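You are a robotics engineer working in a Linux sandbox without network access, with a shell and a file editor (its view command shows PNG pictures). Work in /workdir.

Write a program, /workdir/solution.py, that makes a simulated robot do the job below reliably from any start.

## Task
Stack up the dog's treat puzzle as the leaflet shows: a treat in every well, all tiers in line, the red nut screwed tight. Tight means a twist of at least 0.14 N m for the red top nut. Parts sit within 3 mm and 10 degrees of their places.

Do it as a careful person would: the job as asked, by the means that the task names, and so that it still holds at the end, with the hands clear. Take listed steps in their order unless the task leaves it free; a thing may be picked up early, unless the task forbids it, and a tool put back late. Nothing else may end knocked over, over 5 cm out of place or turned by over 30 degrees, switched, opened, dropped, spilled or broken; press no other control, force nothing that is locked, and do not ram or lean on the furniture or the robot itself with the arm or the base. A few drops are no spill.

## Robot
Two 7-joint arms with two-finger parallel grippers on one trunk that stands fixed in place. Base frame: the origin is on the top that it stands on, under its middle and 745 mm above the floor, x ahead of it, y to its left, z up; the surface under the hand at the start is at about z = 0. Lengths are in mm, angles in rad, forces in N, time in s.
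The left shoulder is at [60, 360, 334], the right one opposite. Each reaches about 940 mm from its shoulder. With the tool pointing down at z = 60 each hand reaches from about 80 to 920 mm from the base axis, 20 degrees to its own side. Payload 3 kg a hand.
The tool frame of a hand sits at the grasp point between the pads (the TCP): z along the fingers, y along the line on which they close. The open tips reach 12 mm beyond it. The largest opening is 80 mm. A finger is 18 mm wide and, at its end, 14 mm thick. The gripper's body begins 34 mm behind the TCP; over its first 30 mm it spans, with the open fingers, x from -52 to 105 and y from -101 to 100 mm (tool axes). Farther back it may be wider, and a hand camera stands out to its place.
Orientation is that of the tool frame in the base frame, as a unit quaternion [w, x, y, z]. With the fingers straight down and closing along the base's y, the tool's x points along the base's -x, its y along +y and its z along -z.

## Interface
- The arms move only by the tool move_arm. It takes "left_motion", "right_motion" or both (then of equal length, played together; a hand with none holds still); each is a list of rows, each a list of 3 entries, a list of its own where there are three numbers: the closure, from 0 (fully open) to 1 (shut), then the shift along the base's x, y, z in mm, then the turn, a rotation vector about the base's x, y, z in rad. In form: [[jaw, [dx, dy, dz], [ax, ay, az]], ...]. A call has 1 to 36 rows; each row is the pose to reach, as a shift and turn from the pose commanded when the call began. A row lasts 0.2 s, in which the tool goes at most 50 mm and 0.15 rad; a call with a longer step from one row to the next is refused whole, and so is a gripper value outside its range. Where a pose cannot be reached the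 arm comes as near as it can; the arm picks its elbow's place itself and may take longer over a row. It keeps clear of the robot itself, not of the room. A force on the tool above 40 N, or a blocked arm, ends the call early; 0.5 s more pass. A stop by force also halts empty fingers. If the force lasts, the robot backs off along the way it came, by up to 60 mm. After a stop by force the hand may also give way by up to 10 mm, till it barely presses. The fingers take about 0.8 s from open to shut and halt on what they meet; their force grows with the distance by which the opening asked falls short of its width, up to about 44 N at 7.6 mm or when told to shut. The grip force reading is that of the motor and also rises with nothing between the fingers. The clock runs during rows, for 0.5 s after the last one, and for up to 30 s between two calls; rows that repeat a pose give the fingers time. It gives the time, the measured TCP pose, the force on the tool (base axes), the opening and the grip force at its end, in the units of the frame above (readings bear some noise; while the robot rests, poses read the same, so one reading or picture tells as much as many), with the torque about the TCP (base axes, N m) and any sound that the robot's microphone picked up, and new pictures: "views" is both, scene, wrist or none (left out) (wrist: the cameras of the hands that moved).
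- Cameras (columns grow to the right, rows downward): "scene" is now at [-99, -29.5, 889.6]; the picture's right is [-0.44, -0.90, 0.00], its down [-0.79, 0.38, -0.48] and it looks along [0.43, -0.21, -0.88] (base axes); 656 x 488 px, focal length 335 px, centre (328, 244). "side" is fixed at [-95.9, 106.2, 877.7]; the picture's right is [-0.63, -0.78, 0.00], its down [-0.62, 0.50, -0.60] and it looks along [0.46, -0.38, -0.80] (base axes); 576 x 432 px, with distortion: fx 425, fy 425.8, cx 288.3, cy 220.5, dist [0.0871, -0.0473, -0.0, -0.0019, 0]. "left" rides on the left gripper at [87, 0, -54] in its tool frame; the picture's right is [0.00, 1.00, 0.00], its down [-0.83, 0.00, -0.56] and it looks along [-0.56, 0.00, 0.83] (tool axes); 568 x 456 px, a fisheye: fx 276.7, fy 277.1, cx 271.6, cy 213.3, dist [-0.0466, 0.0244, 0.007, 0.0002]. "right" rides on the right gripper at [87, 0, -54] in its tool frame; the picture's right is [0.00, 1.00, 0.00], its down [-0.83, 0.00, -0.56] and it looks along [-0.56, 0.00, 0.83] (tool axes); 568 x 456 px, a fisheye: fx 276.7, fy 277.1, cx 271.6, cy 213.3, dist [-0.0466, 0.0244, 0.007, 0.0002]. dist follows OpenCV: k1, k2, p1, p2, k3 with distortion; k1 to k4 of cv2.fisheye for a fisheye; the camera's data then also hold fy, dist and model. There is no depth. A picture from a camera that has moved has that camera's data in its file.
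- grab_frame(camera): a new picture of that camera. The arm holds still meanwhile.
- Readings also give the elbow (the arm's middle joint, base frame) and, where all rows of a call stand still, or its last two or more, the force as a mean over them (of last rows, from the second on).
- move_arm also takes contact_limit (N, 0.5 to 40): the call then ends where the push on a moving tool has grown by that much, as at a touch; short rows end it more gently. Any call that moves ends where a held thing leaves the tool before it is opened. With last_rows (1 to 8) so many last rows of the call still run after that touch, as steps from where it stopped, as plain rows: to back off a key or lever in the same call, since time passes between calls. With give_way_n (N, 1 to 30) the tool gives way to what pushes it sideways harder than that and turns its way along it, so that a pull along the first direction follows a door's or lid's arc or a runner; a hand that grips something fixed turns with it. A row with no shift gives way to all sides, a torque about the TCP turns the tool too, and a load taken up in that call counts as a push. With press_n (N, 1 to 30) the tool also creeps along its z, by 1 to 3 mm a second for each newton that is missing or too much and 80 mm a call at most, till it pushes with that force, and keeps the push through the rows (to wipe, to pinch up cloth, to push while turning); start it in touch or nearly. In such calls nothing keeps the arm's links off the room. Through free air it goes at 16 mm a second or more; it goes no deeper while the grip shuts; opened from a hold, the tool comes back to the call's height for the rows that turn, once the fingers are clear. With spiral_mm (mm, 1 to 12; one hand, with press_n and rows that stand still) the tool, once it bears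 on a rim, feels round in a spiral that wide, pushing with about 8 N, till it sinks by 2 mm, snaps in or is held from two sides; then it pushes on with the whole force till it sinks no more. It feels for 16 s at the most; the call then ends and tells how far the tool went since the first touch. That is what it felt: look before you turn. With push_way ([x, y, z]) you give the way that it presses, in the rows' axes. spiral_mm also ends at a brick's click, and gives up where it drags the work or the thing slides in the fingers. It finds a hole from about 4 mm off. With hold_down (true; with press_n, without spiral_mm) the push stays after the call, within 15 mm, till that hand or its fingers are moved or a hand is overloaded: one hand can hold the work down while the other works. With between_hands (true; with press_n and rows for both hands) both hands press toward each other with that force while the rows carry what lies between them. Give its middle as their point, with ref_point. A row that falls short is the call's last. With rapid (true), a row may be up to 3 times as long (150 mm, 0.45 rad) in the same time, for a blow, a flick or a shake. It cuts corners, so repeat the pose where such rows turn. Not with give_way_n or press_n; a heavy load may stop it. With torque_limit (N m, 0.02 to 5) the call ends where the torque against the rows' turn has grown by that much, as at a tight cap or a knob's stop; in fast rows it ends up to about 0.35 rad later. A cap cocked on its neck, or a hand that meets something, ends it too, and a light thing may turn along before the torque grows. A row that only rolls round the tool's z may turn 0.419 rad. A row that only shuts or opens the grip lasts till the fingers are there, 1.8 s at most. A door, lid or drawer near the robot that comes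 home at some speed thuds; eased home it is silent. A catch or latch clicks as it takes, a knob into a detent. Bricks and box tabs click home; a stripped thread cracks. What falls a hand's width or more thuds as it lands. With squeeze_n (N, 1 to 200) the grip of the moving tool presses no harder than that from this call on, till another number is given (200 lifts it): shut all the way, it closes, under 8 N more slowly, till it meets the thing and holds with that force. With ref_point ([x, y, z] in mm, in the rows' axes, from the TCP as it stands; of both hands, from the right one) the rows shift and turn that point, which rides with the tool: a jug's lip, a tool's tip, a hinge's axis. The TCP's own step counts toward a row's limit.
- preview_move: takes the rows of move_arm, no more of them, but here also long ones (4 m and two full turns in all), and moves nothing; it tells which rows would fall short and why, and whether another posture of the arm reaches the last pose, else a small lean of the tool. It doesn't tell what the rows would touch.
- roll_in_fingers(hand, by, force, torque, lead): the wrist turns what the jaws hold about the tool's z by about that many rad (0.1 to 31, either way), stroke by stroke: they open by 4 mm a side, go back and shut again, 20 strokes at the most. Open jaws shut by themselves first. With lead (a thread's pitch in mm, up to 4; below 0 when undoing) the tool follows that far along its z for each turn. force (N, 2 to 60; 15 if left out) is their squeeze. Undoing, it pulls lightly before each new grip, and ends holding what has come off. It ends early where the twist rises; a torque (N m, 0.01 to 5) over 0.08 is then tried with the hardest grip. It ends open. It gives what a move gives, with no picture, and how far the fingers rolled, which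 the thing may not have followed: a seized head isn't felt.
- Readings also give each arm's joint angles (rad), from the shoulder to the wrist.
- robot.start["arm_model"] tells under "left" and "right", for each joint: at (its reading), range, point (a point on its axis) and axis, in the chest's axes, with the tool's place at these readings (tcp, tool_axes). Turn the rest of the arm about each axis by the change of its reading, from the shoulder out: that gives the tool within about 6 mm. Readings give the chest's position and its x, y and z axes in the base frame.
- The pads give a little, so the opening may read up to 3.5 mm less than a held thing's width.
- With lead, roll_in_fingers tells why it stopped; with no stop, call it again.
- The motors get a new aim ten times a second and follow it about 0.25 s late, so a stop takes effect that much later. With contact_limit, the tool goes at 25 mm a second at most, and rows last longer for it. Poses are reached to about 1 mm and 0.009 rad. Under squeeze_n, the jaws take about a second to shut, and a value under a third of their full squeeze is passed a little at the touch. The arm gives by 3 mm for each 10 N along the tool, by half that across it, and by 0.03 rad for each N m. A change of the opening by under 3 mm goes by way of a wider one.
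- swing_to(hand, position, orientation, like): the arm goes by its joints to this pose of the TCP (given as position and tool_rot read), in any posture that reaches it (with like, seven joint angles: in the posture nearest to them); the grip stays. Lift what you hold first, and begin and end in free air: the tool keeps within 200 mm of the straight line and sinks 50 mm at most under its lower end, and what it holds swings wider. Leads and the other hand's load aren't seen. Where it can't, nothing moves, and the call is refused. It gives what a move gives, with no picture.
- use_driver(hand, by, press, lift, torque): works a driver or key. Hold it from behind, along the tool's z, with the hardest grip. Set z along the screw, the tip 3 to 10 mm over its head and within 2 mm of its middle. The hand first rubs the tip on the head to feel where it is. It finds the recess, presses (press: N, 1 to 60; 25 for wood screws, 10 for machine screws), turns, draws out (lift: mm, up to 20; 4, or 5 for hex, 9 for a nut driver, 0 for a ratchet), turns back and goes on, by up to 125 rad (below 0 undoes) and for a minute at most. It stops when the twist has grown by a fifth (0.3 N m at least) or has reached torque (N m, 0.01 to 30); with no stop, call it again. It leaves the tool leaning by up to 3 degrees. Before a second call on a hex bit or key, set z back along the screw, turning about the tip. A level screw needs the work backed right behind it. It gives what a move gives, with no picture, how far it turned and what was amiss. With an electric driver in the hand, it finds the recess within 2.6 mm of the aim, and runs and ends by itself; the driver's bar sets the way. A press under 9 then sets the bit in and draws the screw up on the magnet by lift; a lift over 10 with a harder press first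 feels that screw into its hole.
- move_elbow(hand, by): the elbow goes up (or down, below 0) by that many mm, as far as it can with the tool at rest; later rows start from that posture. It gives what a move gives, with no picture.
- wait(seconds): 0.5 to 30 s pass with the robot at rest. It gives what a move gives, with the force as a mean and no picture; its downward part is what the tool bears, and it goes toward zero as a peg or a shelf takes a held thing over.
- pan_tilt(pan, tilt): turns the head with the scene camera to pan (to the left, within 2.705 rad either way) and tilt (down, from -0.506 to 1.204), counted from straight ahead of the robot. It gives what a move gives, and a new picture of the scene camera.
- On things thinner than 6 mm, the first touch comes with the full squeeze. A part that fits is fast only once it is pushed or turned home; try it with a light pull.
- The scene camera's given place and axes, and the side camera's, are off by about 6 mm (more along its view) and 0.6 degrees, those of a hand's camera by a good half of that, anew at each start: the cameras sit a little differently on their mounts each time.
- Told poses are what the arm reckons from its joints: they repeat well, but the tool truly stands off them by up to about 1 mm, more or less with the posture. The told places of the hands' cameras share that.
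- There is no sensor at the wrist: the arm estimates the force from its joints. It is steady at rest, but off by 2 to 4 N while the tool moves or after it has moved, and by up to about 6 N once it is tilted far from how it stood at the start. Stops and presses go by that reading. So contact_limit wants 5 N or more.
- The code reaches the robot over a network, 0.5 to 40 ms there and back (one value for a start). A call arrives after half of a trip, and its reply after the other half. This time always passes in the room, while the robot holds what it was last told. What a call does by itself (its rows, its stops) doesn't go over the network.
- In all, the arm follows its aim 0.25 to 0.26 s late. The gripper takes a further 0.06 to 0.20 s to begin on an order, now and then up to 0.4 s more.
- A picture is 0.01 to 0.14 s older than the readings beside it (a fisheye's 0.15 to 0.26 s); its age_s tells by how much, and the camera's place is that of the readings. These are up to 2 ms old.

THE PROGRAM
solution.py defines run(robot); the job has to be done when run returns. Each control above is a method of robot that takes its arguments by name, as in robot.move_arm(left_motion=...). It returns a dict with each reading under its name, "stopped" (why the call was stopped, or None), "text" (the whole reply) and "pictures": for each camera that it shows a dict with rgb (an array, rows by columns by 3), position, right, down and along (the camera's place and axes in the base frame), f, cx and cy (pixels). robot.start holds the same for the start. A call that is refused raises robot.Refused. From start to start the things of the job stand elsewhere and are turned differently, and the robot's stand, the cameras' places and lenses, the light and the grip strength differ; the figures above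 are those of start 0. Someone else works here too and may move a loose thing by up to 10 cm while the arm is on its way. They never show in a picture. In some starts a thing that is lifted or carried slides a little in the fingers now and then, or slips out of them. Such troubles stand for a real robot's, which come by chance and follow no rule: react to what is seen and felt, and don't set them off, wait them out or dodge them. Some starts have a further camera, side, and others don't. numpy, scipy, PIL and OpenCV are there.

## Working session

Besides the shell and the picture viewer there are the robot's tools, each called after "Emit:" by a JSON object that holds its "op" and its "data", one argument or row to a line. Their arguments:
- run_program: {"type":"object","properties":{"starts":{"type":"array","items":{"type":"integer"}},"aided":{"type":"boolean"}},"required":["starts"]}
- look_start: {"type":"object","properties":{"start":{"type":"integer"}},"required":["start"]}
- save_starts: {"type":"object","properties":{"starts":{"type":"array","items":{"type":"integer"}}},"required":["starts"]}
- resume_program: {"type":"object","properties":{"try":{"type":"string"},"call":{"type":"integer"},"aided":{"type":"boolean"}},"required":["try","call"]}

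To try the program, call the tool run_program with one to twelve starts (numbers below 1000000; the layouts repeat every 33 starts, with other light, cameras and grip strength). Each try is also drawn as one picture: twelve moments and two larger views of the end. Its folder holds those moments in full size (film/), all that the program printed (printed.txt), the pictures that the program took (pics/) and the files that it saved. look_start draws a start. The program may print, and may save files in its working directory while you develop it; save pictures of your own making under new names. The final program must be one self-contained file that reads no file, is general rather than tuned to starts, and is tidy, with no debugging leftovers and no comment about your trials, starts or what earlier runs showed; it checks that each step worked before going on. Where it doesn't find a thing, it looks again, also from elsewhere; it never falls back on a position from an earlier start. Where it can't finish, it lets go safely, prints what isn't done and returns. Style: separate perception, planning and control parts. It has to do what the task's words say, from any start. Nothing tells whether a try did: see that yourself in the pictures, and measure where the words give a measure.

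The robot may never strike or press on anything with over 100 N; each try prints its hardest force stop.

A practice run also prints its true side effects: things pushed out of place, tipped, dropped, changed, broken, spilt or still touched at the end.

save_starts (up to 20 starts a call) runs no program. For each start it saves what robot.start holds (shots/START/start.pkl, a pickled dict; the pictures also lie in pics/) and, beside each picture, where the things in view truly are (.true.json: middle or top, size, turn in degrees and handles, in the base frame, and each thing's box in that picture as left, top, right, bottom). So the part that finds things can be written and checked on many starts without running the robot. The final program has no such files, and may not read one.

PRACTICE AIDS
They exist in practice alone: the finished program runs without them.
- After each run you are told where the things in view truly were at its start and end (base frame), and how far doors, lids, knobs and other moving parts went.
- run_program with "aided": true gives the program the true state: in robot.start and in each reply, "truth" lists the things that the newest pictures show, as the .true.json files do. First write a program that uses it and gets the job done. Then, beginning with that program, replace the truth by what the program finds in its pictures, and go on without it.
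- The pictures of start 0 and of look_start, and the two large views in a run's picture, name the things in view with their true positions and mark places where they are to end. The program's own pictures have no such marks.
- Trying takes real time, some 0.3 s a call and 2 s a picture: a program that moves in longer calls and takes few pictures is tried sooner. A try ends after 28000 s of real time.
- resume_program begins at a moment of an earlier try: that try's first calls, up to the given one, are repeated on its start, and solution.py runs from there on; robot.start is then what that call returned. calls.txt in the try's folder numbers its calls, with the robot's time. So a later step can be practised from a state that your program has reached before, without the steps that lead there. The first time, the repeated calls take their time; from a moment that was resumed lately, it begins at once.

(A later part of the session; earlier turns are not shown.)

```bash
cd /workdir && cat src/a_head.py src/b_see.py
```

```text
"""Stacks the dog's treat puzzle on its base and screws the red nut tight.

Lengths are in mm and angles in rad. A pose is a 4 x 4 matrix, in the robot's base frame unless
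it says otherwise. The file has four parts: the things, perception, planning and control.
"""
import copy
from collections import deque
from dataclasses import dataclass, field
from functools import cache
from itertools import product

import cv2
import numpy as np
from scipy.ndimage import gaussian_filter1d, maximum_filter
from scipy.spatial.distance import cdist
from scipy.spatial.transform import Rotation

HANDS = ("left", "right")
UP = np.array([0.0, 0.0, 1.0])
CAMERA_PLACE, CAMERA_AXIS = np.array([87.0, 0, -54]), np.array([-0.56, 0, 0.83])  # in the tool's frame


# ======================================================================================
# Geometry and the things of the job
# ======================================================================================

def frame(rotation=None, position=(0, 0, 0)):
    pose = np.eye(4)
    if rotation is not None:
        pose[:3, :3] = rotation
    pose[:3, 3] = position
    return pose


def shift(x=0.0, y=0.0, z=0.0):
    return frame(None, (x, y, z))


def turn(vector):
    return Rotation.from_rotvec(vector).as_matrix()


def turn_between(start, end):
    """The rotation vector, in base axes, that takes one pose's axes to another's."""
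    return Rotation.from_matrix(end[:3, :3] @ start[:3, :3].T).as_rotvec()


def about_z(angle):
    c, s, o = np.cos(angle), np.sin(angle), np.zeros(np.shape(angle))
    return np.stack([c, -s, o, s, c, o, o, o, o + 1], -1).reshape(np.shape(angle) + (3, 3))


def about_y(angle):
    c, s, o = np.cos(angle), np.sin(angle), np.zeros(np.shape(angle))
    return np.stack([c, o, s, o, o + 1, o, -s, o, c], -1).reshape(np.shape(angle) + (3, 3))


def level(x, y, z, yaw=0.0):
    return frame(about_z(yaw), (x, y, z))


def raised(pose, by):
    return shift(z=by) @ pose


def at_height(pose, z):
    return raised(pose, z - pose[2, 3])


def inverse(pose):
    return frame(pose[:3, :3].T, -pose[:3, :3].T @ pose[:3, 3])


def carry(pose, points):
    return np.asarray(points, float) @ pose[:3, :3].T + pose[:3, 3]


def unit(vectors):
    return vectors / np.maximum(np.linalg.norm(vectors, axis=-1, keepdims=True), 1e-9)


def yaw_of(pose):
    return np.arctan2(pose[1, 0], pose[0, 0])


def tilt_of(pose):
    return np.arccos(np.clip(pose[2, 2], -1, 1))


def apart(one, other):
    """The level distance between two poses."""
    return np.linalg.norm(one[:2, 3] - other[:2, 3])


def wrap(angle, period=2 * np.pi):
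    return (angle + period / 2) % period - period / 2


@dataclass(frozen=True)
class Prism:
    """A slab with round corners, centred on its frame and long along x; a disc if half is 0."""
    half: float  # of the straight stretch along x
    radius: float
    height: float
    openings: tuple = ()  # (x, radius) of the wells and holes in its top
    half_across: float = 0.0
    bevels: tuple = ((0, 0), (0, 0))  # (inset, height) at its foot and at its top

    def profile(self):
        """(inset, z) of each rim, from the foot up."""
        (foot_inset, foot), (top_inset, top) = self.bevels
        end = self.height / 2
        return [*dict.fromkeys([(foot_inset, -end), (0, foot - end), (0, end - top), (top_inset, end)])]

    def outline(self, spacing):
        """Points round the outline at z = 0, and their outward normals."""
        count = 2 * max(4, round(np.pi * self.radius / spacing / 2))
        angles = (np.arange(count) + 0.5) * np.pi / count - np.pi / 2
        normals = [np.stack([np.cos(angles), np.sin(angles), 0 * angles], 1)]
        points = [normals[0] * self.radius + np.sign(normals[0]) * (self.half, self.half_across, 0)]
        for axis, half, beside in ((0, self.half, self.half_across), (1, self.half_across, self.half)):
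            count = int(2 * half / spacing)
            along = half * (1 - (2 * np.arange(count) + 1) / max(count, 1))
            normals.append(np.tile(np.eye(3)[1 - axis], (count, 1)))
            points.append(np.outer(along, np.eye(3)[axis]) + normals[-1] * (beside + self.radius))
        points, normals = np.vstack(points), np.vstack(normals)
        return np.vstack([points, -points]), np.vstack([normals, -normals])

    def rims(self, spacing=6.0):
        points = self.outline(spacing)[0]
        return np.vstack([points + UP * self.height / 2, points - UP * self.height / 2])

    def outside(self, points):
        """How far points in its frame lie outside the outline, seen along z."""
        x, y = np.abs(points[..., 0]) - self.half, np.abs(points[..., 1]) - self.half_across
        return np.hypot(np.maximum(x, 0), np.maximum(y, 0)) + np.minimum(np.maximum(x, y), 0) - self.radius

    def skin(self, spacing=6.0):
        """Points on the rims, round the waist and over both faces."""
        xs = np.arange(-self.half - self.radius, self.half + self.radius, spacing * 1.5)
        grid = np.array([(x, y, 0.0) for x in xs for y in xs])
        face = grid[self.outside(grid) < -2]
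        lift = UP * self.height / 2
        return np.vstack([self.rims(spacing), self.outline(spacing)[0], face + lift, face - lift])


WELL_X, WELL_RADIUS, WELL_DEPTH, HOLE_RADIUS = 53.0, 18.0, 18.0, 6.5
WELLS = ((-WELL_X, WELL_RADIUS), (WELL_X, WELL_RADIUS))
TREAT = Prism(0, 11.9, 15, bevels=((1.5, 1.5), (1.5, 1.5)))
TIER = Prism(53, 27, 22, WELLS + ((0, HOLE_RADIUS),))
COVER = Prism(53, 27, 14, ((0, HOLE_RADIUS),))
NUT = Prism(0, 17.3, 22.5, bevels=((2.5, 3), (3.8, 5.2)))
NUT_PITCH = 1.25

# The base's frame lies in the middle of its underside.
PLATE = Prism(40, 60, 10)
BOSS = Prism(53, 27, 24, WELLS)
POST = Prism(0, 6, 79)
STUD = Prism(0, 4, 14)
BOSS_TOP = PLATE.height + BOSS.height
POST_TOP = BOSS_TOP + POST.height + STUD.height
BASE = ((PLATE, shift(z=PLATE.height / 2)),
        (BOSS, shift(z=BOSS_TOP - BOSS.height / 2)),
        (POST, shift(z=BOSS_TOP + POST.height / 2)),
        (STUD, shift(z=POST_TOP - STUD.height / 2)))

# The board's frame lies in the middle of its top.
BOARD = Prism(310, 0, 10, half_across=155)

# The leaflet's frame lies in the middle of its lower edge, with y toward its back.
LEAFLET_WIDTH, LEAFLET_LEAN, LEAFLET_HEIGHT, LEAFLET_DEPTH = 420.0, 136.0, 265.0, 193.0
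SHEET = Prism(LEAFLET_WIDTH / 2, 0, 1, half_across=np.hypot(LEAFLET_LEAN, LEAFLET_HEIGHT) / 2)
SHEET_PLACE = frame(turn((np.arctan2(LEAFLET_HEIGHT, LEAFLET_LEAN), 0, 0)),
                    (0, LEAFLET_LEAN / 2, LEAFLET_HEIGHT / 2))

SHAPES = {"treat": TREAT, "teal": TIER, "orange": TIER, "purple": TIER, "yellow": COVER, "red": NUT}
TITLES = {"treat": "treat", "teal": "teal tier", "orange": "orange tier", "purple": "purple tier",
          "yellow": "yellow cover", "red": "red nut"}


@dataclass(eq=False)
class Part:
    kind: str
    pose: np.ndarray
    seated: bool = False
    views: list = field(default_factory=list)  # the pictures that show it as it lies now

    @property
    def shape(self):
        return SHAPES[self.kind]

    @property
    def foot(self):
        return carry(self.pose, self.shape.rims())[:, 2].min()


@dataclass
class Load:
    """A part between the fingers."""
    hand: str
    part: Part
    in_hand: np.ndarray  # its pose in the tool's frame
    square: bool  # whether it sits true enough to be seated
    sightings: list = field(default_factory=list)  # its pose in the tool's frame, by each picture so far


@dataclass(frozen=True)
class Step:
    """One picture of the leaflet: a kind of part, and its middle in the base's frame."""
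    kind: str
    x: float
    z: float


def leaflet_steps():
    steps, top = [], BOSS_TOP
    for kind in ("teal", "orange", "purple", "yellow"):
        steps += [Step("treat", x, top - WELL_DEPTH + TREAT.height / 2) for x in (-WELL_X, WELL_X)]
        steps.append(Step(kind, 0.0, top + SHAPES[kind].height / 2))
        top += SHAPES[kind].height
    return steps + [Step("red", 0.0, top + NUT.height / 2)]


@dataclass
class World:
    """What is known of the things on the table."""
    board: np.ndarray
    base: np.ndarray
    leaflet: np.ndarray
    parts: list = field(default_factory=list)
    load: Load = None

    def lacking(self, kind):
        """How many parts of a kind are not accounted for."""
        known = self.parts + ([self.load.part] if self.load else [])
        return sum(step.kind == kind for step in leaflet_steps()) - sum(part.kind == kind for part in known)

    def off_board(self, points):
        """How far points lie outside the board's outline; below 0 over it."""
        return BOARD.outside(carry(inverse(self.board), points))

    def ground(self, points, margin=0.0):
        return np.where(self.off_board(points) < margin, BOARD.height, 0.0)

    def support(self, points):
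        """The height at which a small part would rest: on the ground, the base, a slab or in a well."""
        heights = self.ground(points)
        for shape, pose in self.solids():
            if shape.half:
                local = carry(inverse(pose), points)
                off_well = np.hypot(np.abs(local[..., 0]) - WELL_X, local[..., 1])
                top = pose[2, 3] + shape.height / 2 - WELL_DEPTH * (off_well < 12) * (shape in (TIER, BOSS))
                heights = np.maximum(heights, top * (shape.outside(local) < 0))
        return heights

    def top_slab(self):
        """The uppermost tier or cover on the base, or None."""
        slabs = [part for part in self.parts if part.seated and part.shape.half]
        return max(slabs, key=lambda part: part.pose[2, 3], default=None)

    def twist(self):
        """How far the uppermost slab is out of line with the base."""
        slab = self.top_slab()
        return wrap(yaw_of(slab.pose) - yaw_of(self.base), np.pi) if slab else 0.0

    def seat(self, step):
        return self.base @ level(0, 0, step.z, self.twist() if step.x else 0.0) @ shift(step.x)

    def move_base(self, pose):
        for part in self.parts:
            if part.seated:
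                part.pose = pose @ inverse(self.base) @ part.pose
        self.base = pose

    def solids(self):
        """(prism, pose) of the base's pieces and of the parts."""
        return [(shape, self.base @ place) for shape, place in BASE] + [(part.shape, part.pose) for part in self.parts]

    def post(self):
        return self.solids()[2:4]

    def occluders(self, place, foot):
        """The solids beside a thing at some pose that rise over its foot, and so may hide it."""
        return [(shape, pose) for shape, pose in self.solids() if pose[2, 3] + shape.height / 2 > foot + 3
                and shape.outside(carry(inverse(pose), place[:3, 3])) > 0]

    def off_base(self, part):
        """How far a part's middle lies outside the base's outline."""
        return PLATE.outside(carry(inverse(self.base), part.pose[:3, 3]))

    def loose(self, kind=None):
        return [part for part in self.parts if not part.seated and kind in (None, part.kind)]


FINGER_REACH = 12.0
FULL_OPENING = 80.0
HAND_BOXES = np.array([  # lowest and highest corner, in the tool's frame
    [(-24, -102, -108), (24, 102, -34)],  # body
    [(-56, -17, -85), (-24, 17, -47)],  # plug
    [(68, -16, -90), (106, 16, -48)],  # camera
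    [(24, -12, -110), (70, 12, -78)],  # its stalk
    [(-44, -44, -170), (44, 44, -104)],  # wrist
    [(-28, -100, -160), (28, 100, -104)],  # its handle and cable
], float)
BOX_CORNERS = np.array([(i, j, k) for i in (0, 1) for j in (0, 1) for k in (0, 1)])


def hand_boxes(opening):
    side = opening / 2
    fingers = [[(-9, side, -6), (9, side + 14.5, FINGER_REACH)],
               [(-11, side, -34), (11, side + 26, -6)]]
    mirrored = [[(low[0], -high[1], low[2]), (high[0], -low[1], high[2])] for low, high in fingers]
    return np.concatenate([fingers, mirrored, HAND_BOXES])


def box_corners(boxes):
    return np.stack([boxes[:, BOX_CORNERS[:, i], i] for i in range(3)], -1)


# ======================================================================================
# Perception
# ======================================================================================

def ramp(values, low, high):
    return np.clip((values - low) / (high - low), 0, 1)


class Unknown:
    """A pose to be fitted, with a first belief: its spread in shift and turn along given axes."""

    def __init__(self, pose, spread, axes=None):
        self.pose, self.belief = pose.copy(), pose.copy()
        self.spread = np.asarray(spread, float)
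        self.axes = np.eye(3) if axes is None else axes

    def prior(self):
        """The belief's information matrix, and the step that would lead back to it."""
        axes = np.kron(np.eye(2), self.axes)
        back = np.r_[self.belief[:3, 3] - self.pose[:3, 3], turn_between(self.pose, self.belief)]
        return axes @ np.diag(self.spread ** -2) @ axes.T, back

    def step(self, change):
        self.pose = frame(turn(change[3:]) @ self.pose[:3, :3], self.pose[:3, 3] + change[:3])


class Camera:
    """What is learned of one camera: how it really sits on its mount, and its white."""

    def __init__(self):
        self.mount = Unknown(np.eye(4), (3, 3, 5, 0.006, 0.006, 0.006))
        self.white = np.full(3, 200.0)


class View:
    """One picture with its geometry, and colour layers that run from 0 to 1."""
    LENS_CIRCLE, HAND_ROW = 278, 378

    def __init__(self, picture, camera, tool=None, opening=None):
        self.rgb, self.camera, self.tool = np.asarray(picture["rgb"]), camera, tool
        axes = np.array([picture["right"], picture["down"], picture["along"]], float).T
        self.told = frame(Rotation.from_matrix(axes).as_matrix(), picture["position"])
        self.focal = np.array([picture["f"], picture.get("fy", picture["f"])])
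        self.centre = np.array([picture["cx"], picture["cy"]])
        self.fisheye = picture["dist"] if picture.get("model") == "fisheye" else None
        self.sway = Unknown(np.eye(4), (0.4, 0.4, 0.4, 0.001, 0.001, 0.001))  # of the arm, off its readings
        self.white, self.opening, self.layers = camera.white, opening, {}
        self.mask_hand()

    def mask_hand(self):
        self.clear = np.zeros(self.rgb.shape[:2], np.uint8)
        self.clear[2:-2, 2:-2] = 1
        if self.tool is not None:
            rows, columns = np.indices(self.clear.shape)
            x, y = columns - self.centre[0], rows - self.centre[1]
            self.clear[(np.hypot(x, y) > self.LENS_CIRCLE) | (rows > self.HAND_ROW - x * x / 900)] = 0
            for corners in box_corners(hand_boxes(self.opening)[:4]):
                self.blot(self.clear, carry(self.tool, corners))

    @property
    def pose(self):
        return self.told @ self.camera.mount.pose @ self.sway.pose

    def project(self, points):
        local = carry(inverse(self.pose), points)
        if self.fisheye is None:
            return local[..., :2] / np.maximum(local[..., 2:], 1.0) * self.focal + self.centre
        off_axis = np.maximum(np.hypot(local[..., 0], local[..., 1]), 1e-9)
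< truncated lines 388-608 >
... weights = total + weight * view.layer(layer, pixels), weights + weight
        return (total / weights).astype(np.float32)

    def match(self, image, zones, reach, yaws):
        """For each cell the best score of a pattern over the yaws, and that yaw. zones gives
        (weight, mask) pairs for points in the pattern's frame."""
        offsets = np.arange(-(reach // self.step), reach // self.step + 1) * self.step
        xs, ys = np.meshgrid(offsets, offsets)
        scores = []
        for yaw in yaws:
            local = np.stack([xs, ys, 0 * xs], -1) @ about_z(yaw)
            kernel = sum(weight * mask / mask.sum() for weight, mask in zones(local))
            scores.append(cv2.filter2D(image, -1, kernel.astype(np.float32), borderType=cv2.BORDER_CONSTANT))
        return np.max(scores, 0), np.asarray(yaws)[np.argmax(scores, 0)]

    def peaks(self, match, least, count=1):
        """(score, level pose at z = 0) of the best matches."""
        score, yaw = match
        cells = np.argwhere((score == maximum_filter(score, int(22 / self.step) | 1)) & (score > least))
        cells = sorted(map(tuple, cells), key=lambda cell: -score[cell])[:count]
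        return [(score[cell], level(*self.points[cell], yaw[cell])) for cell in cells]

    def find(self, image, shape, ring, least, count=1, allowed=True):
        """Where an image is high inside a shape's outline and low in a ring round it."""
        def zones(local):
            outside = shape.outside(local)
            return (1, outside < -1), (-1, (outside > 4) & (outside < 4 + ring))

        reach = np.hypot(shape.half, shape.half_across) + shape.radius + ring + 4
        turns = int(np.clip(shape.half / 1.7, 1, 60))
        score, yaw = self.match(image, zones, reach, np.arange(turns) * np.pi / turns)
        return self.peaks((score * allowed, yaw), least, count)


def find_stage(view):
    """The board, the base and the leaflet, roughly, from a picture of the head camera; or None."""
    view.balance()
    eye, axis = view.pose[:3, 3], view.pose[:3, 2]
    plan = Plan(eye + axis * min(eye[2] / max(-axis[2], 0.1), 1100), 750, 5)

    def laid(layer):
        return plan.lay([view], layer, BOARD.height)

    found = plan.find(laid("pale") - 1.5 * laid("wood"), BOARD, 22, 0.8)
    if not found:
        return None
    board = shift(z=BOARD.height) @ found[0][1]
    view.balance(board)
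    off_board = BOARD.outside(carry(inverse(board), plan.points))
    bases = plan.find(plan.lay([view], "dark", BOARD.height + 15), PLATE, 20, 0.4, allowed=off_board < -45)

    def lower_edge(local):
        x, y = np.abs(local[..., 0]) - LEAFLET_WIDTH / 2, local[..., 1]
        return ((1, (x < -5) & (y > 4) & (y < 40)), (-1, (x < 0) & (y < -2) & (y > -20)),
                *[(-0.5, (x > 12) & (x < 40) & (np.abs(y - 2) < 14) & (local[..., 0] * side > 0)) for side in (1, -1)])

    paper = (plan.lay([view], "pale", 0.0) - plan.lay([view], "wood", 0.0)) * (off_board > 4)
    facing = np.arctan2(axis[1], axis[0]) - np.pi / 2
    edges = plan.match(paper, lower_edge, 260, facing + np.radians(np.arange(-100, 101, 2)))
    leaflets = [(score + 2 * printed(view, pose), pose) for score, pose in plan.peaks(edges, 1.0, 60)]
    if not bases or not leaflets:
        return None
    return World(board, shift(z=BOARD.height) @ bases[0][1], max(leaflets, key=lambda pair: pair[0])[1])


def printed(view, leaflet):
    """How much of the sheet's face is covered with print, if the leaflet stands at this pose."""
    patch = np.mgrid[-45:46:6, -35:36:6, :1].reshape(3, -1).T
    middles = np.mgrid[-150:151:100, -100:61:80, :1].reshape(3, -1).T
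    points = carry(leaflet @ SHEET_PLACE, middles[:, None] + patch)
    light = view.layer("light", view.project(points))
    return ramp(np.median(np.abs(np.diff(light)), axis=1), 0.01, 0.05).mean()


def settle_stage(world, views):
    """Fits the board, the base and the leaflet in the hands' pictures, and with them how the
    cameras sit. Returns whether the base was found."""
    for view in views:
        view.balance(world.board)
    board, base, leaflet = board_body(world.board), base_body(world.base), leaflet_body(world.leaflet)
    fit([board, base, leaflet], views, (30, 22, 15, 10, 7))
    world.board, world.base, world.leaflet = board.pose, base.pose, leaflet.pose
    find_parts(world, views, ("teal", "orange", "purple", "yellow"))
    parts = [part_body(part.kind, part.pose, spread_of(part.pose)) for part in world.parts]
    fit([board, base, *parts], views, (7, 5, 4, 3, 2, 2), cameras=True)
    fit([leaflet], views)
    for view in views:
        view.mask_hand()
    world.board, world.base, world.leaflet, world.parts = board.pose, base.pose, leaflet.pose, []
    return base.quality > 0.3


def spread_of(pose):
    return LYING if tilt_of(pose) < 0.02 else (30, 30, 3, 0.1, 0.1, 0.5)


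def open_ground(world, view, kind):
    """A mask of the pixels in which a loose part of this kind may show."""
    strip = Prism(LEAFLET_WIDTH / 14, 0, 1, half_across=SHEET.half_across)
    sheet = [(strip, world.leaflet @ SHEET_PLACE @ shift(k * LEAFLET_WIDTH / 7)) for k in range(-3, 4)]
    alike = [(part.shape, part.pose) for part in world.parts if {part.kind, kind} <= {"treat", "orange"}]
    return view.without(sheet + alike).clear


def lowered(world, shape, pose):
    """The pose moved up or down till the part rests on the board or the table."""
    skin = carry(pose, shape.skin(3))
    return shift(z=-(skin[:, 2] - world.ground(skin)).min()) @ pose


def leaning_body(world, kind, guess, downhill, angle):
    shape = SHAPES[kind]
    axes = np.stack([np.cross(UP, downhill), -downhill, UP], 1)
    pose = frame(turn(axes[:, 0] * angle) @ about_z(yaw_of(guess)), guess[:3, 3])
    spread = (30, 30, 3, 0.1, 0.1, 0.5) if shape.half else (30, 30, 1, 0.08, 0.03, 0.5)
    return part_body(kind, lowered(world, shape, pose), spread, axes)


def examine(world, kind, guess, views):
    """The best fit of a part near a guess: flat, leaning on the board's edge or on another thing,
    or on its side."""
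    shape = SHAPES[kind]
    middle, steps = guess[:3, 3], np.eye(3)[:2]
    outward = unit(np.r_[world.off_board(middle + steps) - world.off_board(middle - steps), 0])
    off_board = world.off_board(carry(guess, shape.outline(4)[0]))
    floors = {BOARD.height * (off_board < 0).any(), BOARD.height * (world.off_board(middle) < 6)}
    if not shape.half:
        floor = float(world.support(middle))
        floors = floors | {floor} if floor < 25 else {floor}
    searches = (9, 6, 4, 3, 2) if shape.half else (6, 4, 3, 2)

    def best_of(bodies, lowest=np.inf):
        for body in bodies:
            fit([body], views, searches)
        resting = [body for body in bodies if Part(kind, body.pose).foot < lowest]
        return sorted(resting, key=lambda body: -body.quality)[:1]

    flat, = best_of([part_body(kind, level(*middle[:2], z + shape.height / 2, yaw_of(guess))) for z in floors])
    others = []
    if np.abs(off_board).min() < 8:
        angles = (0.12, 0.28) if shape.half else (0.42, 0.6)
        others += best_of([leaning_body(world, kind, guess, outward, angle) for angle in angles], lowest=3.5)
    if not shape.half:  # what has tipped off the board has its top outward
        yaws = np.arctan2(outward[1], outward[0]) + np.radians(np.arange(-75, 76, 30))
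        others += best_of([part_body(kind, level(*middle[:2], floor + shape.radius, yaw) @ frame(about_y(np.pi / 2)))
                           for yaw in yaws])
    elif max(body.quality for body in [flat, *others]) < 0.6:
        others += best_of([leaning_body(world, kind, guess, way * about_z(yaw_of(guess))[:, axis], angle)
                           for axis, angle in ((0, 0.13), (0, 0.25), (1, 0.35)) for way in (1, -1)], lowest=15)
    return max([flat, *others], key=lambda body: body.quality * (1.08 if body is flat else 1.0))


def find_parts(world, views, kinds=("teal", "orange", "purple", "yellow", "red", "treat")):
    """Adds to the world the loose parts that it lacks, as far as these pictures show them."""
    plan = Plan(world.board[:2, 3], 560, 2.5)
    for kind in kinds:
        shape = SHAPES[kind]
        if not world.lacking(kind):
            continue
        floor = world.ground if shape.half else world.support
        masks = [open_ground(world, view, kind) for view in views]
        image = plan.lay(views, kind, floor(plan.points) + shape.height * 0.65, masks)
        found = []
        for _, guess in plan.find(image, shape, 8, 0.2, 2 * world.lacking(kind) + 1):
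            hiding = world.occluders(guess, floor(guess[:3, 3]) + 15 * bool(shape.half))
            sights = best_views([view.without(hiding) for view in views], guess)
            found.append((examine(world, kind, guess, sights), sights))
        for body, sights in sorted(found, key=lambda pair: -pair[0].quality):
            alone = all(np.linalg.norm((body.pose - part.pose)[:3, 3]) > 14 for part in world.parts)
            if world.lacking(kind) and alone and body.quality > 0.3:
                world.parts.append(Part(kind, body.pose, views=sights))


def best_views(views, pose, count=4):
    """The nearest views that show a place."""
    around = pose[:3, 3] + np.array([(0, 0, 10), (9, 0, 10), (-9, 0, 10), (0, 9, 10), (0, -9, 10)])
    showing = [view for view in views if view.sees(around).mean() > 0.5]
    return sorted(showing, key=lambda view: np.linalg.norm(view.pose[:3, 3] - pose[:3, 3]))[:count]


# ---- following things while the job goes on ----

def follow_parts(world, view, target=None):
    """Refits the loose parts near the camera, and looks for those that are not where they were.
    A target that is not found any more is struck off."""
    missing = []
    for part in world.loose():
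        if part is not target and np.linalg.norm(part.pose[:3, 3] - view.pose[:3, 3]) > 300:
            continue
        sight = view.without(world.occluders(part.pose, part.foot))
        body = part_body(part.kind, part.pose, spread_of(part.pose))
        fit([body], [sight], (12, 8, 5, 3, 2))
        if body.seen < 0.4 and part is not target:
            continue
        if body.quality < 0.25:
            missing.append(part)
            continue
        part.views = [sight] + part.views[:2] * int(apart(body.pose, part.pose) < 5)
        if part is target:
            body = examine(world, part.kind, body.pose, part.views)
        else:
            fit([body], part.views, (3, 2))
        part.pose = body.pose
    world.parts = [part for part in world.parts if part not in missing]
    find_parts(world, [view])
    for part in missing:
        if part is not target and world.lacking(part.kind) > (target in missing and part.kind == target.kind):
            world.parts.append(part)


def follow_stack(world, views):
    """Refits the base from its plate and from the top of the stack. Returns whether it was seen."""
    slab, before = world.top_slab(), world.base
    shape, layer = (slab.shape, slab.kind) if slab else (PLATE, "dark")
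    for searches in ((6, 4, 3, 2, 2), (14, 10, 6, 4, 3, 2, 2)):
        slabs = [(part.shape, part.pose) for part in world.parts if part.shape.half]
        top = base = base_body(world.base, bare=slab is None)
        base.views = [view.without(world.post() + slabs) for view in views]
        if slab:
            top = part_body(slab.kind, slab.pose)
            top.views = [view.without(world.post()) for view in views]
        top.spread[2] = 0.6
        fit([base, top] if slab else [base], [], searches)
        if top.quality > 0.3 and top.seen > 0.2:
            yaw = yaw_of(base.pose if base.quality > 0.3 and base.seen > 0.25 else world.base)
            world.move_base(level(*top.pose[:2, 3], world.base[2, 3], yaw))
            if slab:
                slab.pose = at_height(top.pose, slab.pose[2, 3])
            return True
        plan = Plan(world.base[:2, 3], 160, 2.5)
        height = slab.pose[2, 3] + shape.height / 2 if slab else BOARD.height + 15
        for _, found in plan.find(plan.lay(views[-1:], layer, height), shape, 10, 0.35):
            yaw = yaw_of(world.base) + wrap(yaw_of(found) - yaw_of(world.base), np.pi)
            world.move_base(level(*found[:2, 3], world.base[2, 3], yaw))
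    world.move_base(before)
    return False


def pinpoint(part, views):
    """Refits a part's place from the pictures of one approach, which share the arm's own error."""
    body = part_body(part.kind, part.pose, (5, 5, 0.6, 0.001, 0.001, 0.05 if part.shape.half else 0.001))
    fit([body], views, (3, 2, 2))
    if body.quality > 0.3:
        part.pose = body.pose


def follow_load(load, view):
    """Refits how the load sits between the fingers. One picture cannot tell how far off a small
    part is, so one that has slid no longer counts as sitting true."""
    slab = bool(load.part.shape.half)
    spread = (6, 1.5, 3, 0.005, 0.1, 0.01) if slab else (5, 2, 0.01, 0.001, 0.001, 0.001)
    near, far = (part_body(load.part.kind, view.tool @ load.in_hand, spread, view.tool[:3, :3]) for _ in range(2))
    fit([near], [view], (6, 4, 3, 2))
    fit([far], [view], (25, 16, 10, 6, 4, 3, 2))
    body = far if far.quality > near.quality + 0.1 else near
    if body.quality < 0.3:
        return
    seen = inverse(view.tool) @ body.pose
    if slab or abs(seen[0, 3] - load.in_hand[0, 3]) > 3.5:
        load.in_hand, load.square, load.sightings = seen, load.square and slab, []
        return
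    load.sightings.append(seen)
    load.in_hand = load.in_hand + (seen - load.in_hand) / (len(load.sightings) + np.array([[1], [0], [1], [1]]))


def fit_disc(views, seat, radius, z, layer):
    """The seat, shifted to where the pictures show a level disc at height z over it; or None."""
    body = Body([(Prism(0, radius, 0.01), shift(z=z), layer)], seat, (5, 5, 0.01, 0.001, 0.001, 0.001))
    fit([body], views, (8, 6, 4, 3, 2))
    return body.pose if body.quality > 0.55 else None


def fit_well(views, seat):
    """A treat's seat, refitted from the rim of its well."""
    found = fit_disc(views, seat, WELL_RADIUS, WELL_DEPTH - TREAT.height / 2, "shade")
    return seat if found is None or apart(found, seat) > 3 else found


def fit_treat_in_well(views, seat):
    """The pose of the treat that lies flat in a well, or None."""
    return fit_disc(views, seat, TREAT.radius - 0.6, TREAT.height / 2, "light")


def fit_on_post(kind, views, seat):
    """The pose of a slab or the nut that sits on the post, at whatever height and twist; or None."""
    twists = (0, 0.25, -0.25) if SHAPES[kind].half else (0,)
    bodies = [part_body(kind, seat @ level(0, 0, z, twist), (0.5, 0.5, 6, 0.001, 0.001, 0.3))
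              for z, twist in product((0, 6, 12), twists)]
    for body in bodies:
        fit([body], views, (7, 5, 3, 2))
    body = max(bodies, key=lambda body: body.quality)
    return body.pose if body.quality > 0.35 and apart(body.pose, seat) < 4 else None
```

```bash
cd /workdir && sed -n 66,295p src/b_see.py
```

```text
    def project(self, points):
        local = carry(inverse(self.pose), points)
        if self.fisheye is None:
            return local[..., :2] / np.maximum(local[..., 2:], 1.0) * self.focal + self.centre
        off_axis = np.maximum(np.hypot(local[..., 0], local[..., 1]), 1e-9)
        angle = np.arctan2(off_axis, local[..., 2])
        bent = angle * np.polyval([*self.fisheye[::-1], 1], np.minimum(angle, 1.3) ** 2)
        return local[..., :2] * (bent / off_axis)[..., None] * self.focal + self.centre

    def blot(self, mask, points):
        """Sets a mask to 0 over the outline of a convex thing."""
        pixels = np.clip(self.project(points), -5000, 5000).round().astype(np.int32)
        cv2.fillConvexPoly(mask, cv2.convexHull(pixels), 0)

    def without(self, solids):
        """A copy in which these (prism, pose) pairs are masked out."""
        view = copy.copy(self)
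        view.clear = self.clear.copy()
        for shape, pose in solids:
            self.blot(view.clear, carry(pose, shape.rims()))
        return view

    @staticmethod
    def read(image, pixels, smooth=True):
        flat = np.clip(pixels, -9, 9999).reshape(-1, pixels.shape[-2], 2).astype(np.float32)
        values = cv2.remap(image, flat, None, cv2.INTER_LINEAR if smooth else cv2.INTER_NEAREST)
        return values.reshape(pixels.shape[:-1] + image.shape[2:])

    def sees(self, points):
        return self.read(self.clear, self.project(points), smooth=False) > 0

    def balance(self, board=None):
        """Takes white from the board, or else from what is brightest in the picture."""
        if board is None:
            colours = self.rgb[self.clear > 0][::7].astype(float)
        else:
            points = carry(board, np.mgrid[-295:296:8, -140:141:8, :1].reshape(3, -1).T)
            pixels = self.project(points)[self.sees(points)]
            count, _ = np.histogramdd(pixels, (36, 30), ((0, 660), (0, 490)))
            colours = self.read(self.rgb, pixels).astype(float) if (count > 0).sum() > 40 else np.zeros((0, 3))
        colours = colours[np.ptp(np.log(colours + 5), axis=1) < 0.4]
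        if len(colours) > 30:
            brightness = colours.min(1)
            low, high = np.percentile(brightness, (70, 95) if board is None else (45, 90))
            self.white = self.camera.white = np.median(colours[(brightness >= low) & (brightness <= high)], 0)
            self.layers.clear()

    def layer(self, name, pixels):
        """The values of a colour layer at these pixels."""
        if not self.layers:
            self.layers.update(colour_layers(self.rgb, self.white))
        return self.read(self.layers[name], pixels) / np.float32(255)


def colour_layers(rgb, white):
    """How much each pixel looks like each thing, from 0 to 255. Wood, treats and the orange tier share
    their hue, and are told apart by how red they are for their brightness."""
    logs = np.log(cv2.GaussianBlur(rgb / np.float32(white), (0, 0), 0.8) + 0.04)
    red, yellow, light = logs[..., 0] - logs[..., 1], logs[..., 1] - logs[..., 2], logs.mean(2)
    hue, strength = np.degrees(np.arctan2(yellow, red)), np.hypot(red, yellow)

    def hued(middle, width, least):
        return ramp(np.abs(wrap(hue - middle, 360)), width + 5, width - 5) * ramp(strength, 0.6 * least, 1.4 * least)

    over_wood = red - np.interp(light, (-1.5, -0.7, -0.3, 0.1), (0.36, 0.28, 0.21, 0.09))
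    over_treat = red - np.interp(light, (-1.5, -0.8, -0.4, 0.0), (0.68, 0.50, 0.32, 0.10))
    warm = hued(47, 19, 0.25) * ramp(over_wood, 0.03, 0.19)
    grey = ramp(strength, 0.24, 0.12)
    layers = {
        "teal": hued(180, 35, 0.25), "purple": hued(-60, 28, 0.18), "yellow": hued(84, 13, 0.5),
        "red": hued(6, 18, 0.5), "treat": warm, "orange": warm * ramp(over_treat, -0.12, 0.1),
        "wood": hued(55, 22, 0.2) * (1 - warm), "pale": grey * ramp(light, -1.0, -0.6),
        "dark": ramp(strength, 0.4, 0.25) * ramp(light, -0.3, -0.8),
    }
    light = np.int16(255 * light)
    return {"light": light, "shade": -light, **{name: np.uint8(255 * layer) for name, layer in layers.items()}}


# ---- fitting outlines ----

class Body(Unknown):
    """A rigid thing to be fitted: (prism, its place in the thing, colour layer) for each piece."""

    def __init__(self, pieces, pose, spread, axes=None, views=None):
        super().__init__(pose, spread, axes)
        self.pieces, self.views = pieces, views
        self.quality, self.seen = 0.0, 0.0


def prism_edges(shape, pose, eye, layer, spacing):
    """(layer, points, tangents, outward directions) for the edges of a prism that an eye sees.
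    Across each edge, going outward, the layer's value falls."""
    eye = carry(inverse(pose), eye)
    points, normals = shape.outline(spacing)
    tangents = np.cross(UP, normals)
    profile = shape.profile()
    slopes = [(0, -1), *[(z1 - z0, in1 - in0) for (in0, z0), (in1, z1) in zip(profile, profile[1:])], (0, 1)]
    faces = [unit(normals * out + UP * up) for out, up in slopes]
    edges = []
    for (inset, z), below, above in zip(profile, faces, faces[1:]):
        rim = points - normals * inset + UP * z
        outline = (((eye - rim) * below).sum(1) > 0) != (((eye - rim) * above).sum(1) > 0)
        edges.append((layer, rim[outline], tangents[outline], (below + above)[outline]))
    if not shape.half and np.hypot(*eye[:2]) > shape.radius:
        foot, top = (z for inset, z in profile if not inset)
        zs = np.arange(foot + 1.5, top - 1, spacing)
        for way in (1, -1):
            normal = about_z(np.arctan2(eye[1], eye[0]) + way * np.arccos(shape.radius / np.hypot(*eye[:2])))[:, 0]
            line = normal * shape.radius + np.outer(zs, UP)
            edges.append((layer, line, 0 * line + UP, 0 * line + normal))
    if eye[2] > shape.height / 2:
        for x, radius in shape.openings:
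            ring, normals = Prism(0, radius, 0).outline(spacing)
            edges.append(("shade", ring + (x, 0, shape.height / 2), np.cross(UP, normals), normals))
    axes = pose[:3, :3].T
    return [(name, carry(pose, where), along @ axes, out @ axes) for name, where, along, out in edges if len(where)]


def find_edges(view, layer, points, tangents, outward, search):
    """Looks across predicted edges. For those in sight it gives the points, how the picture
    position answers to their shift, the distance to the edge found (px), and its strength."""
    both = view.project(points + np.vstack([np.zeros(3), np.eye(3)])[:, None] * 0.5)
    pixels, slopes = both[0], (both[1:] - both[0]).transpose(1, 2, 0) * 2
    along = unit(np.einsum("nij,nj->ni", slopes, tangents))
    normals = along[:, ::-1] * (1, -1)
    answer = np.einsum("ni,nij->nj", normals, slopes)
    sign = np.where((answer * outward).sum(1) < 0, -1.0, 1.0)[:, None]
    normals, answer = normals * sign, answer * sign
    offsets = np.arange(-search - 3, search + 3.1, 0.5)
    lines = pixels[:, None] + offsets[:, None] * normals[:, None]
    clear = view.read(view.clear, lines, smooth=False) > 0
    seen = clear[:, np.abs(offsets) <= 2].all(1)
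    if not seen.any():
        return points[:0], answer[:0], offsets[:0], offsets[:0]
    lines, clear = lines[seen], clear[seen]
    values = view.layer(layer, lines)
    fall = np.clip(np.roll(values, 5, 1) - np.roll(values, -5, 1), 0, 1)
    colours = np.sqrt(view.read(view.rgb, lines) / view.white)
    change = np.linalg.norm(gaussian_filter1d(colours, 1.8, axis=1, order=1), axis=2)
    score = change * np.minimum(fall, 0.4) * clear * (np.abs(offsets) <= search)
    best = np.clip((score / (1 + (offsets / search) ** 2)).argmax(1), 1, len(offsets) - 2)
    rows = np.arange(len(best))
    before, at, after = (change[rows, best + k] for k in (-1, 0, 1))
    nudge = np.clip((after - before) / np.maximum(2 * (2 * at - before - after), 1e-6), -1, 1) * 0.5
    strength = ramp(fall[rows, best], 0.08, 0.35) * (score[rows, best] > 0)
    return points[seen], answer[seen], offsets[best] + nudge, strength


def fit(bodies, views, searches=(8, 5, 3, 2), cameras=False):
    """Moves bodies, and the cameras too if asked, till their edges lie on those in the pictures."""
    unknowns = list(bodies)
    if cameras:
        unknowns += [*{view.camera.mount for view in views}, *(view.sway for view in views)]
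    slots = {unknown: slice(6 * k, 6 * k + 6) for k, unknown in enumerate(unknowns)}
    for search in searches:
        information, pull = np.zeros((6 * len(unknowns),) * 2), np.zeros(6 * len(unknowns))
        for body in bodies:
            agreeing = expected = seen = 0.0
            for view in body.views or views:
                eye = view.pose[:3, 3]
                spacing = max(2.0, np.linalg.norm(body.pose[:3, 3] - eye) / 85)
                for shape, place, layer in body.pieces:
                    wide = 3 if shape.half > 100 else 1
                    for name, *edge in prism_edges(shape, body.pose @ place, eye, layer, spacing * wide):
                        points, answer, distance, strength = find_edges(view, name, *edge, search)
                        weight = strength / (1 + (distance / (0.2 + 0.3 * search)) ** 2) ** 1.5
                        rows = np.zeros((len(points), len(pull)))
                        rows[:, slots[body]] = np.c_[answer, np.cross(points - body.pose[:3, 3], answer)]
                        if cameras:
                            axes = view.told[:3, :3]
                            rows[:, slots[view.camera.mount]] = rows[:, slots[view.sway]] = -np.c_[
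                                answer @ axes, np.cross(points - eye, answer) @ axes]
                        information += rows.T @ (rows * weight[:, None]) * 0.5
                        pull += rows.T @ (weight * distance) * 0.5
                        agreeing += (strength * np.exp(-(distance / 1.3) ** 2)).sum()
                        expected, seen = expected + len(edge[0]), seen + len(points)
            body.quality, body.seen = agreeing / max(seen, 12), seen / max(expected, 1)
        for unknown in unknowns:
            slot, (prior, back) = slots[unknown], unknown.prior()
            information[slot, slot] += prior
            pull[slot] += prior @ back
        change = np.linalg.solve(information, pull)
        for unknown in unknowns:
            unknown.step(change[slots[unknown]])


LYING = (30, 30, 0.1, 0.001, 0.001, 0.5)  # the spread of a thing that lies flat on a known surface


def board_body(pose):
    return Body([(BOARD, shift(z=-BOARD.height / 2), "pale")], pose, LYING)


def leaflet_body(pose):
    return Body([(SHEET, SHEET_PLACE, "pale")], pose, LYING)


def base_body(pose, bare=True):
    wells = [(BOSS, BASE[1][1], "dark")] if bare else []
    return Body([(PLATE, BASE[0][1], "dark")] + wells, pose, LYING)


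def part_body(kind, pose, spread=LYING, axes=None):
    return Body([(SHAPES[kind], np.eye(4), kind)], pose, spread, axes)


# ---- searching from above ----

class Plan:
    """A raster over the table, onto which pictures are laid as if seen from straight above."""

    def __init__(self, centre, reach, step):
        self.step = step
        offsets = np.arange(-reach, reach + step, step, dtype=float)
        xs, ys = np.meshgrid(centre[0] + offsets, centre[1] + offsets)
        self.points = np.stack([xs, ys, 0 * xs], -1)

    def lay(self, views, layer, heights, masks=None):
        """The mean of a layer over the views, at the given heights; near views count for more."""
        points = self.points + np.multiply.outer(heights, UP)
        total, weights = 0.0, 1e-3
        for k, view in enumerate(views):
            pixels = view.project(points)
            weight = view.read(view.clear if masks is None else masks[k], pixels, smooth=False)
            weight = weight * (300 / np.linalg.norm(points - view.pose[:3, 3], axis=-1)) ** 3
            total, weights = total + weight * view.layer(layer, pixels), weights + weight
        return (total / weights).astype(np.float32)

    def match(self, image, zones, reach, yaws):
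        """For each cell the best score of a pattern over the yaws, and that yaw. zones gives
```

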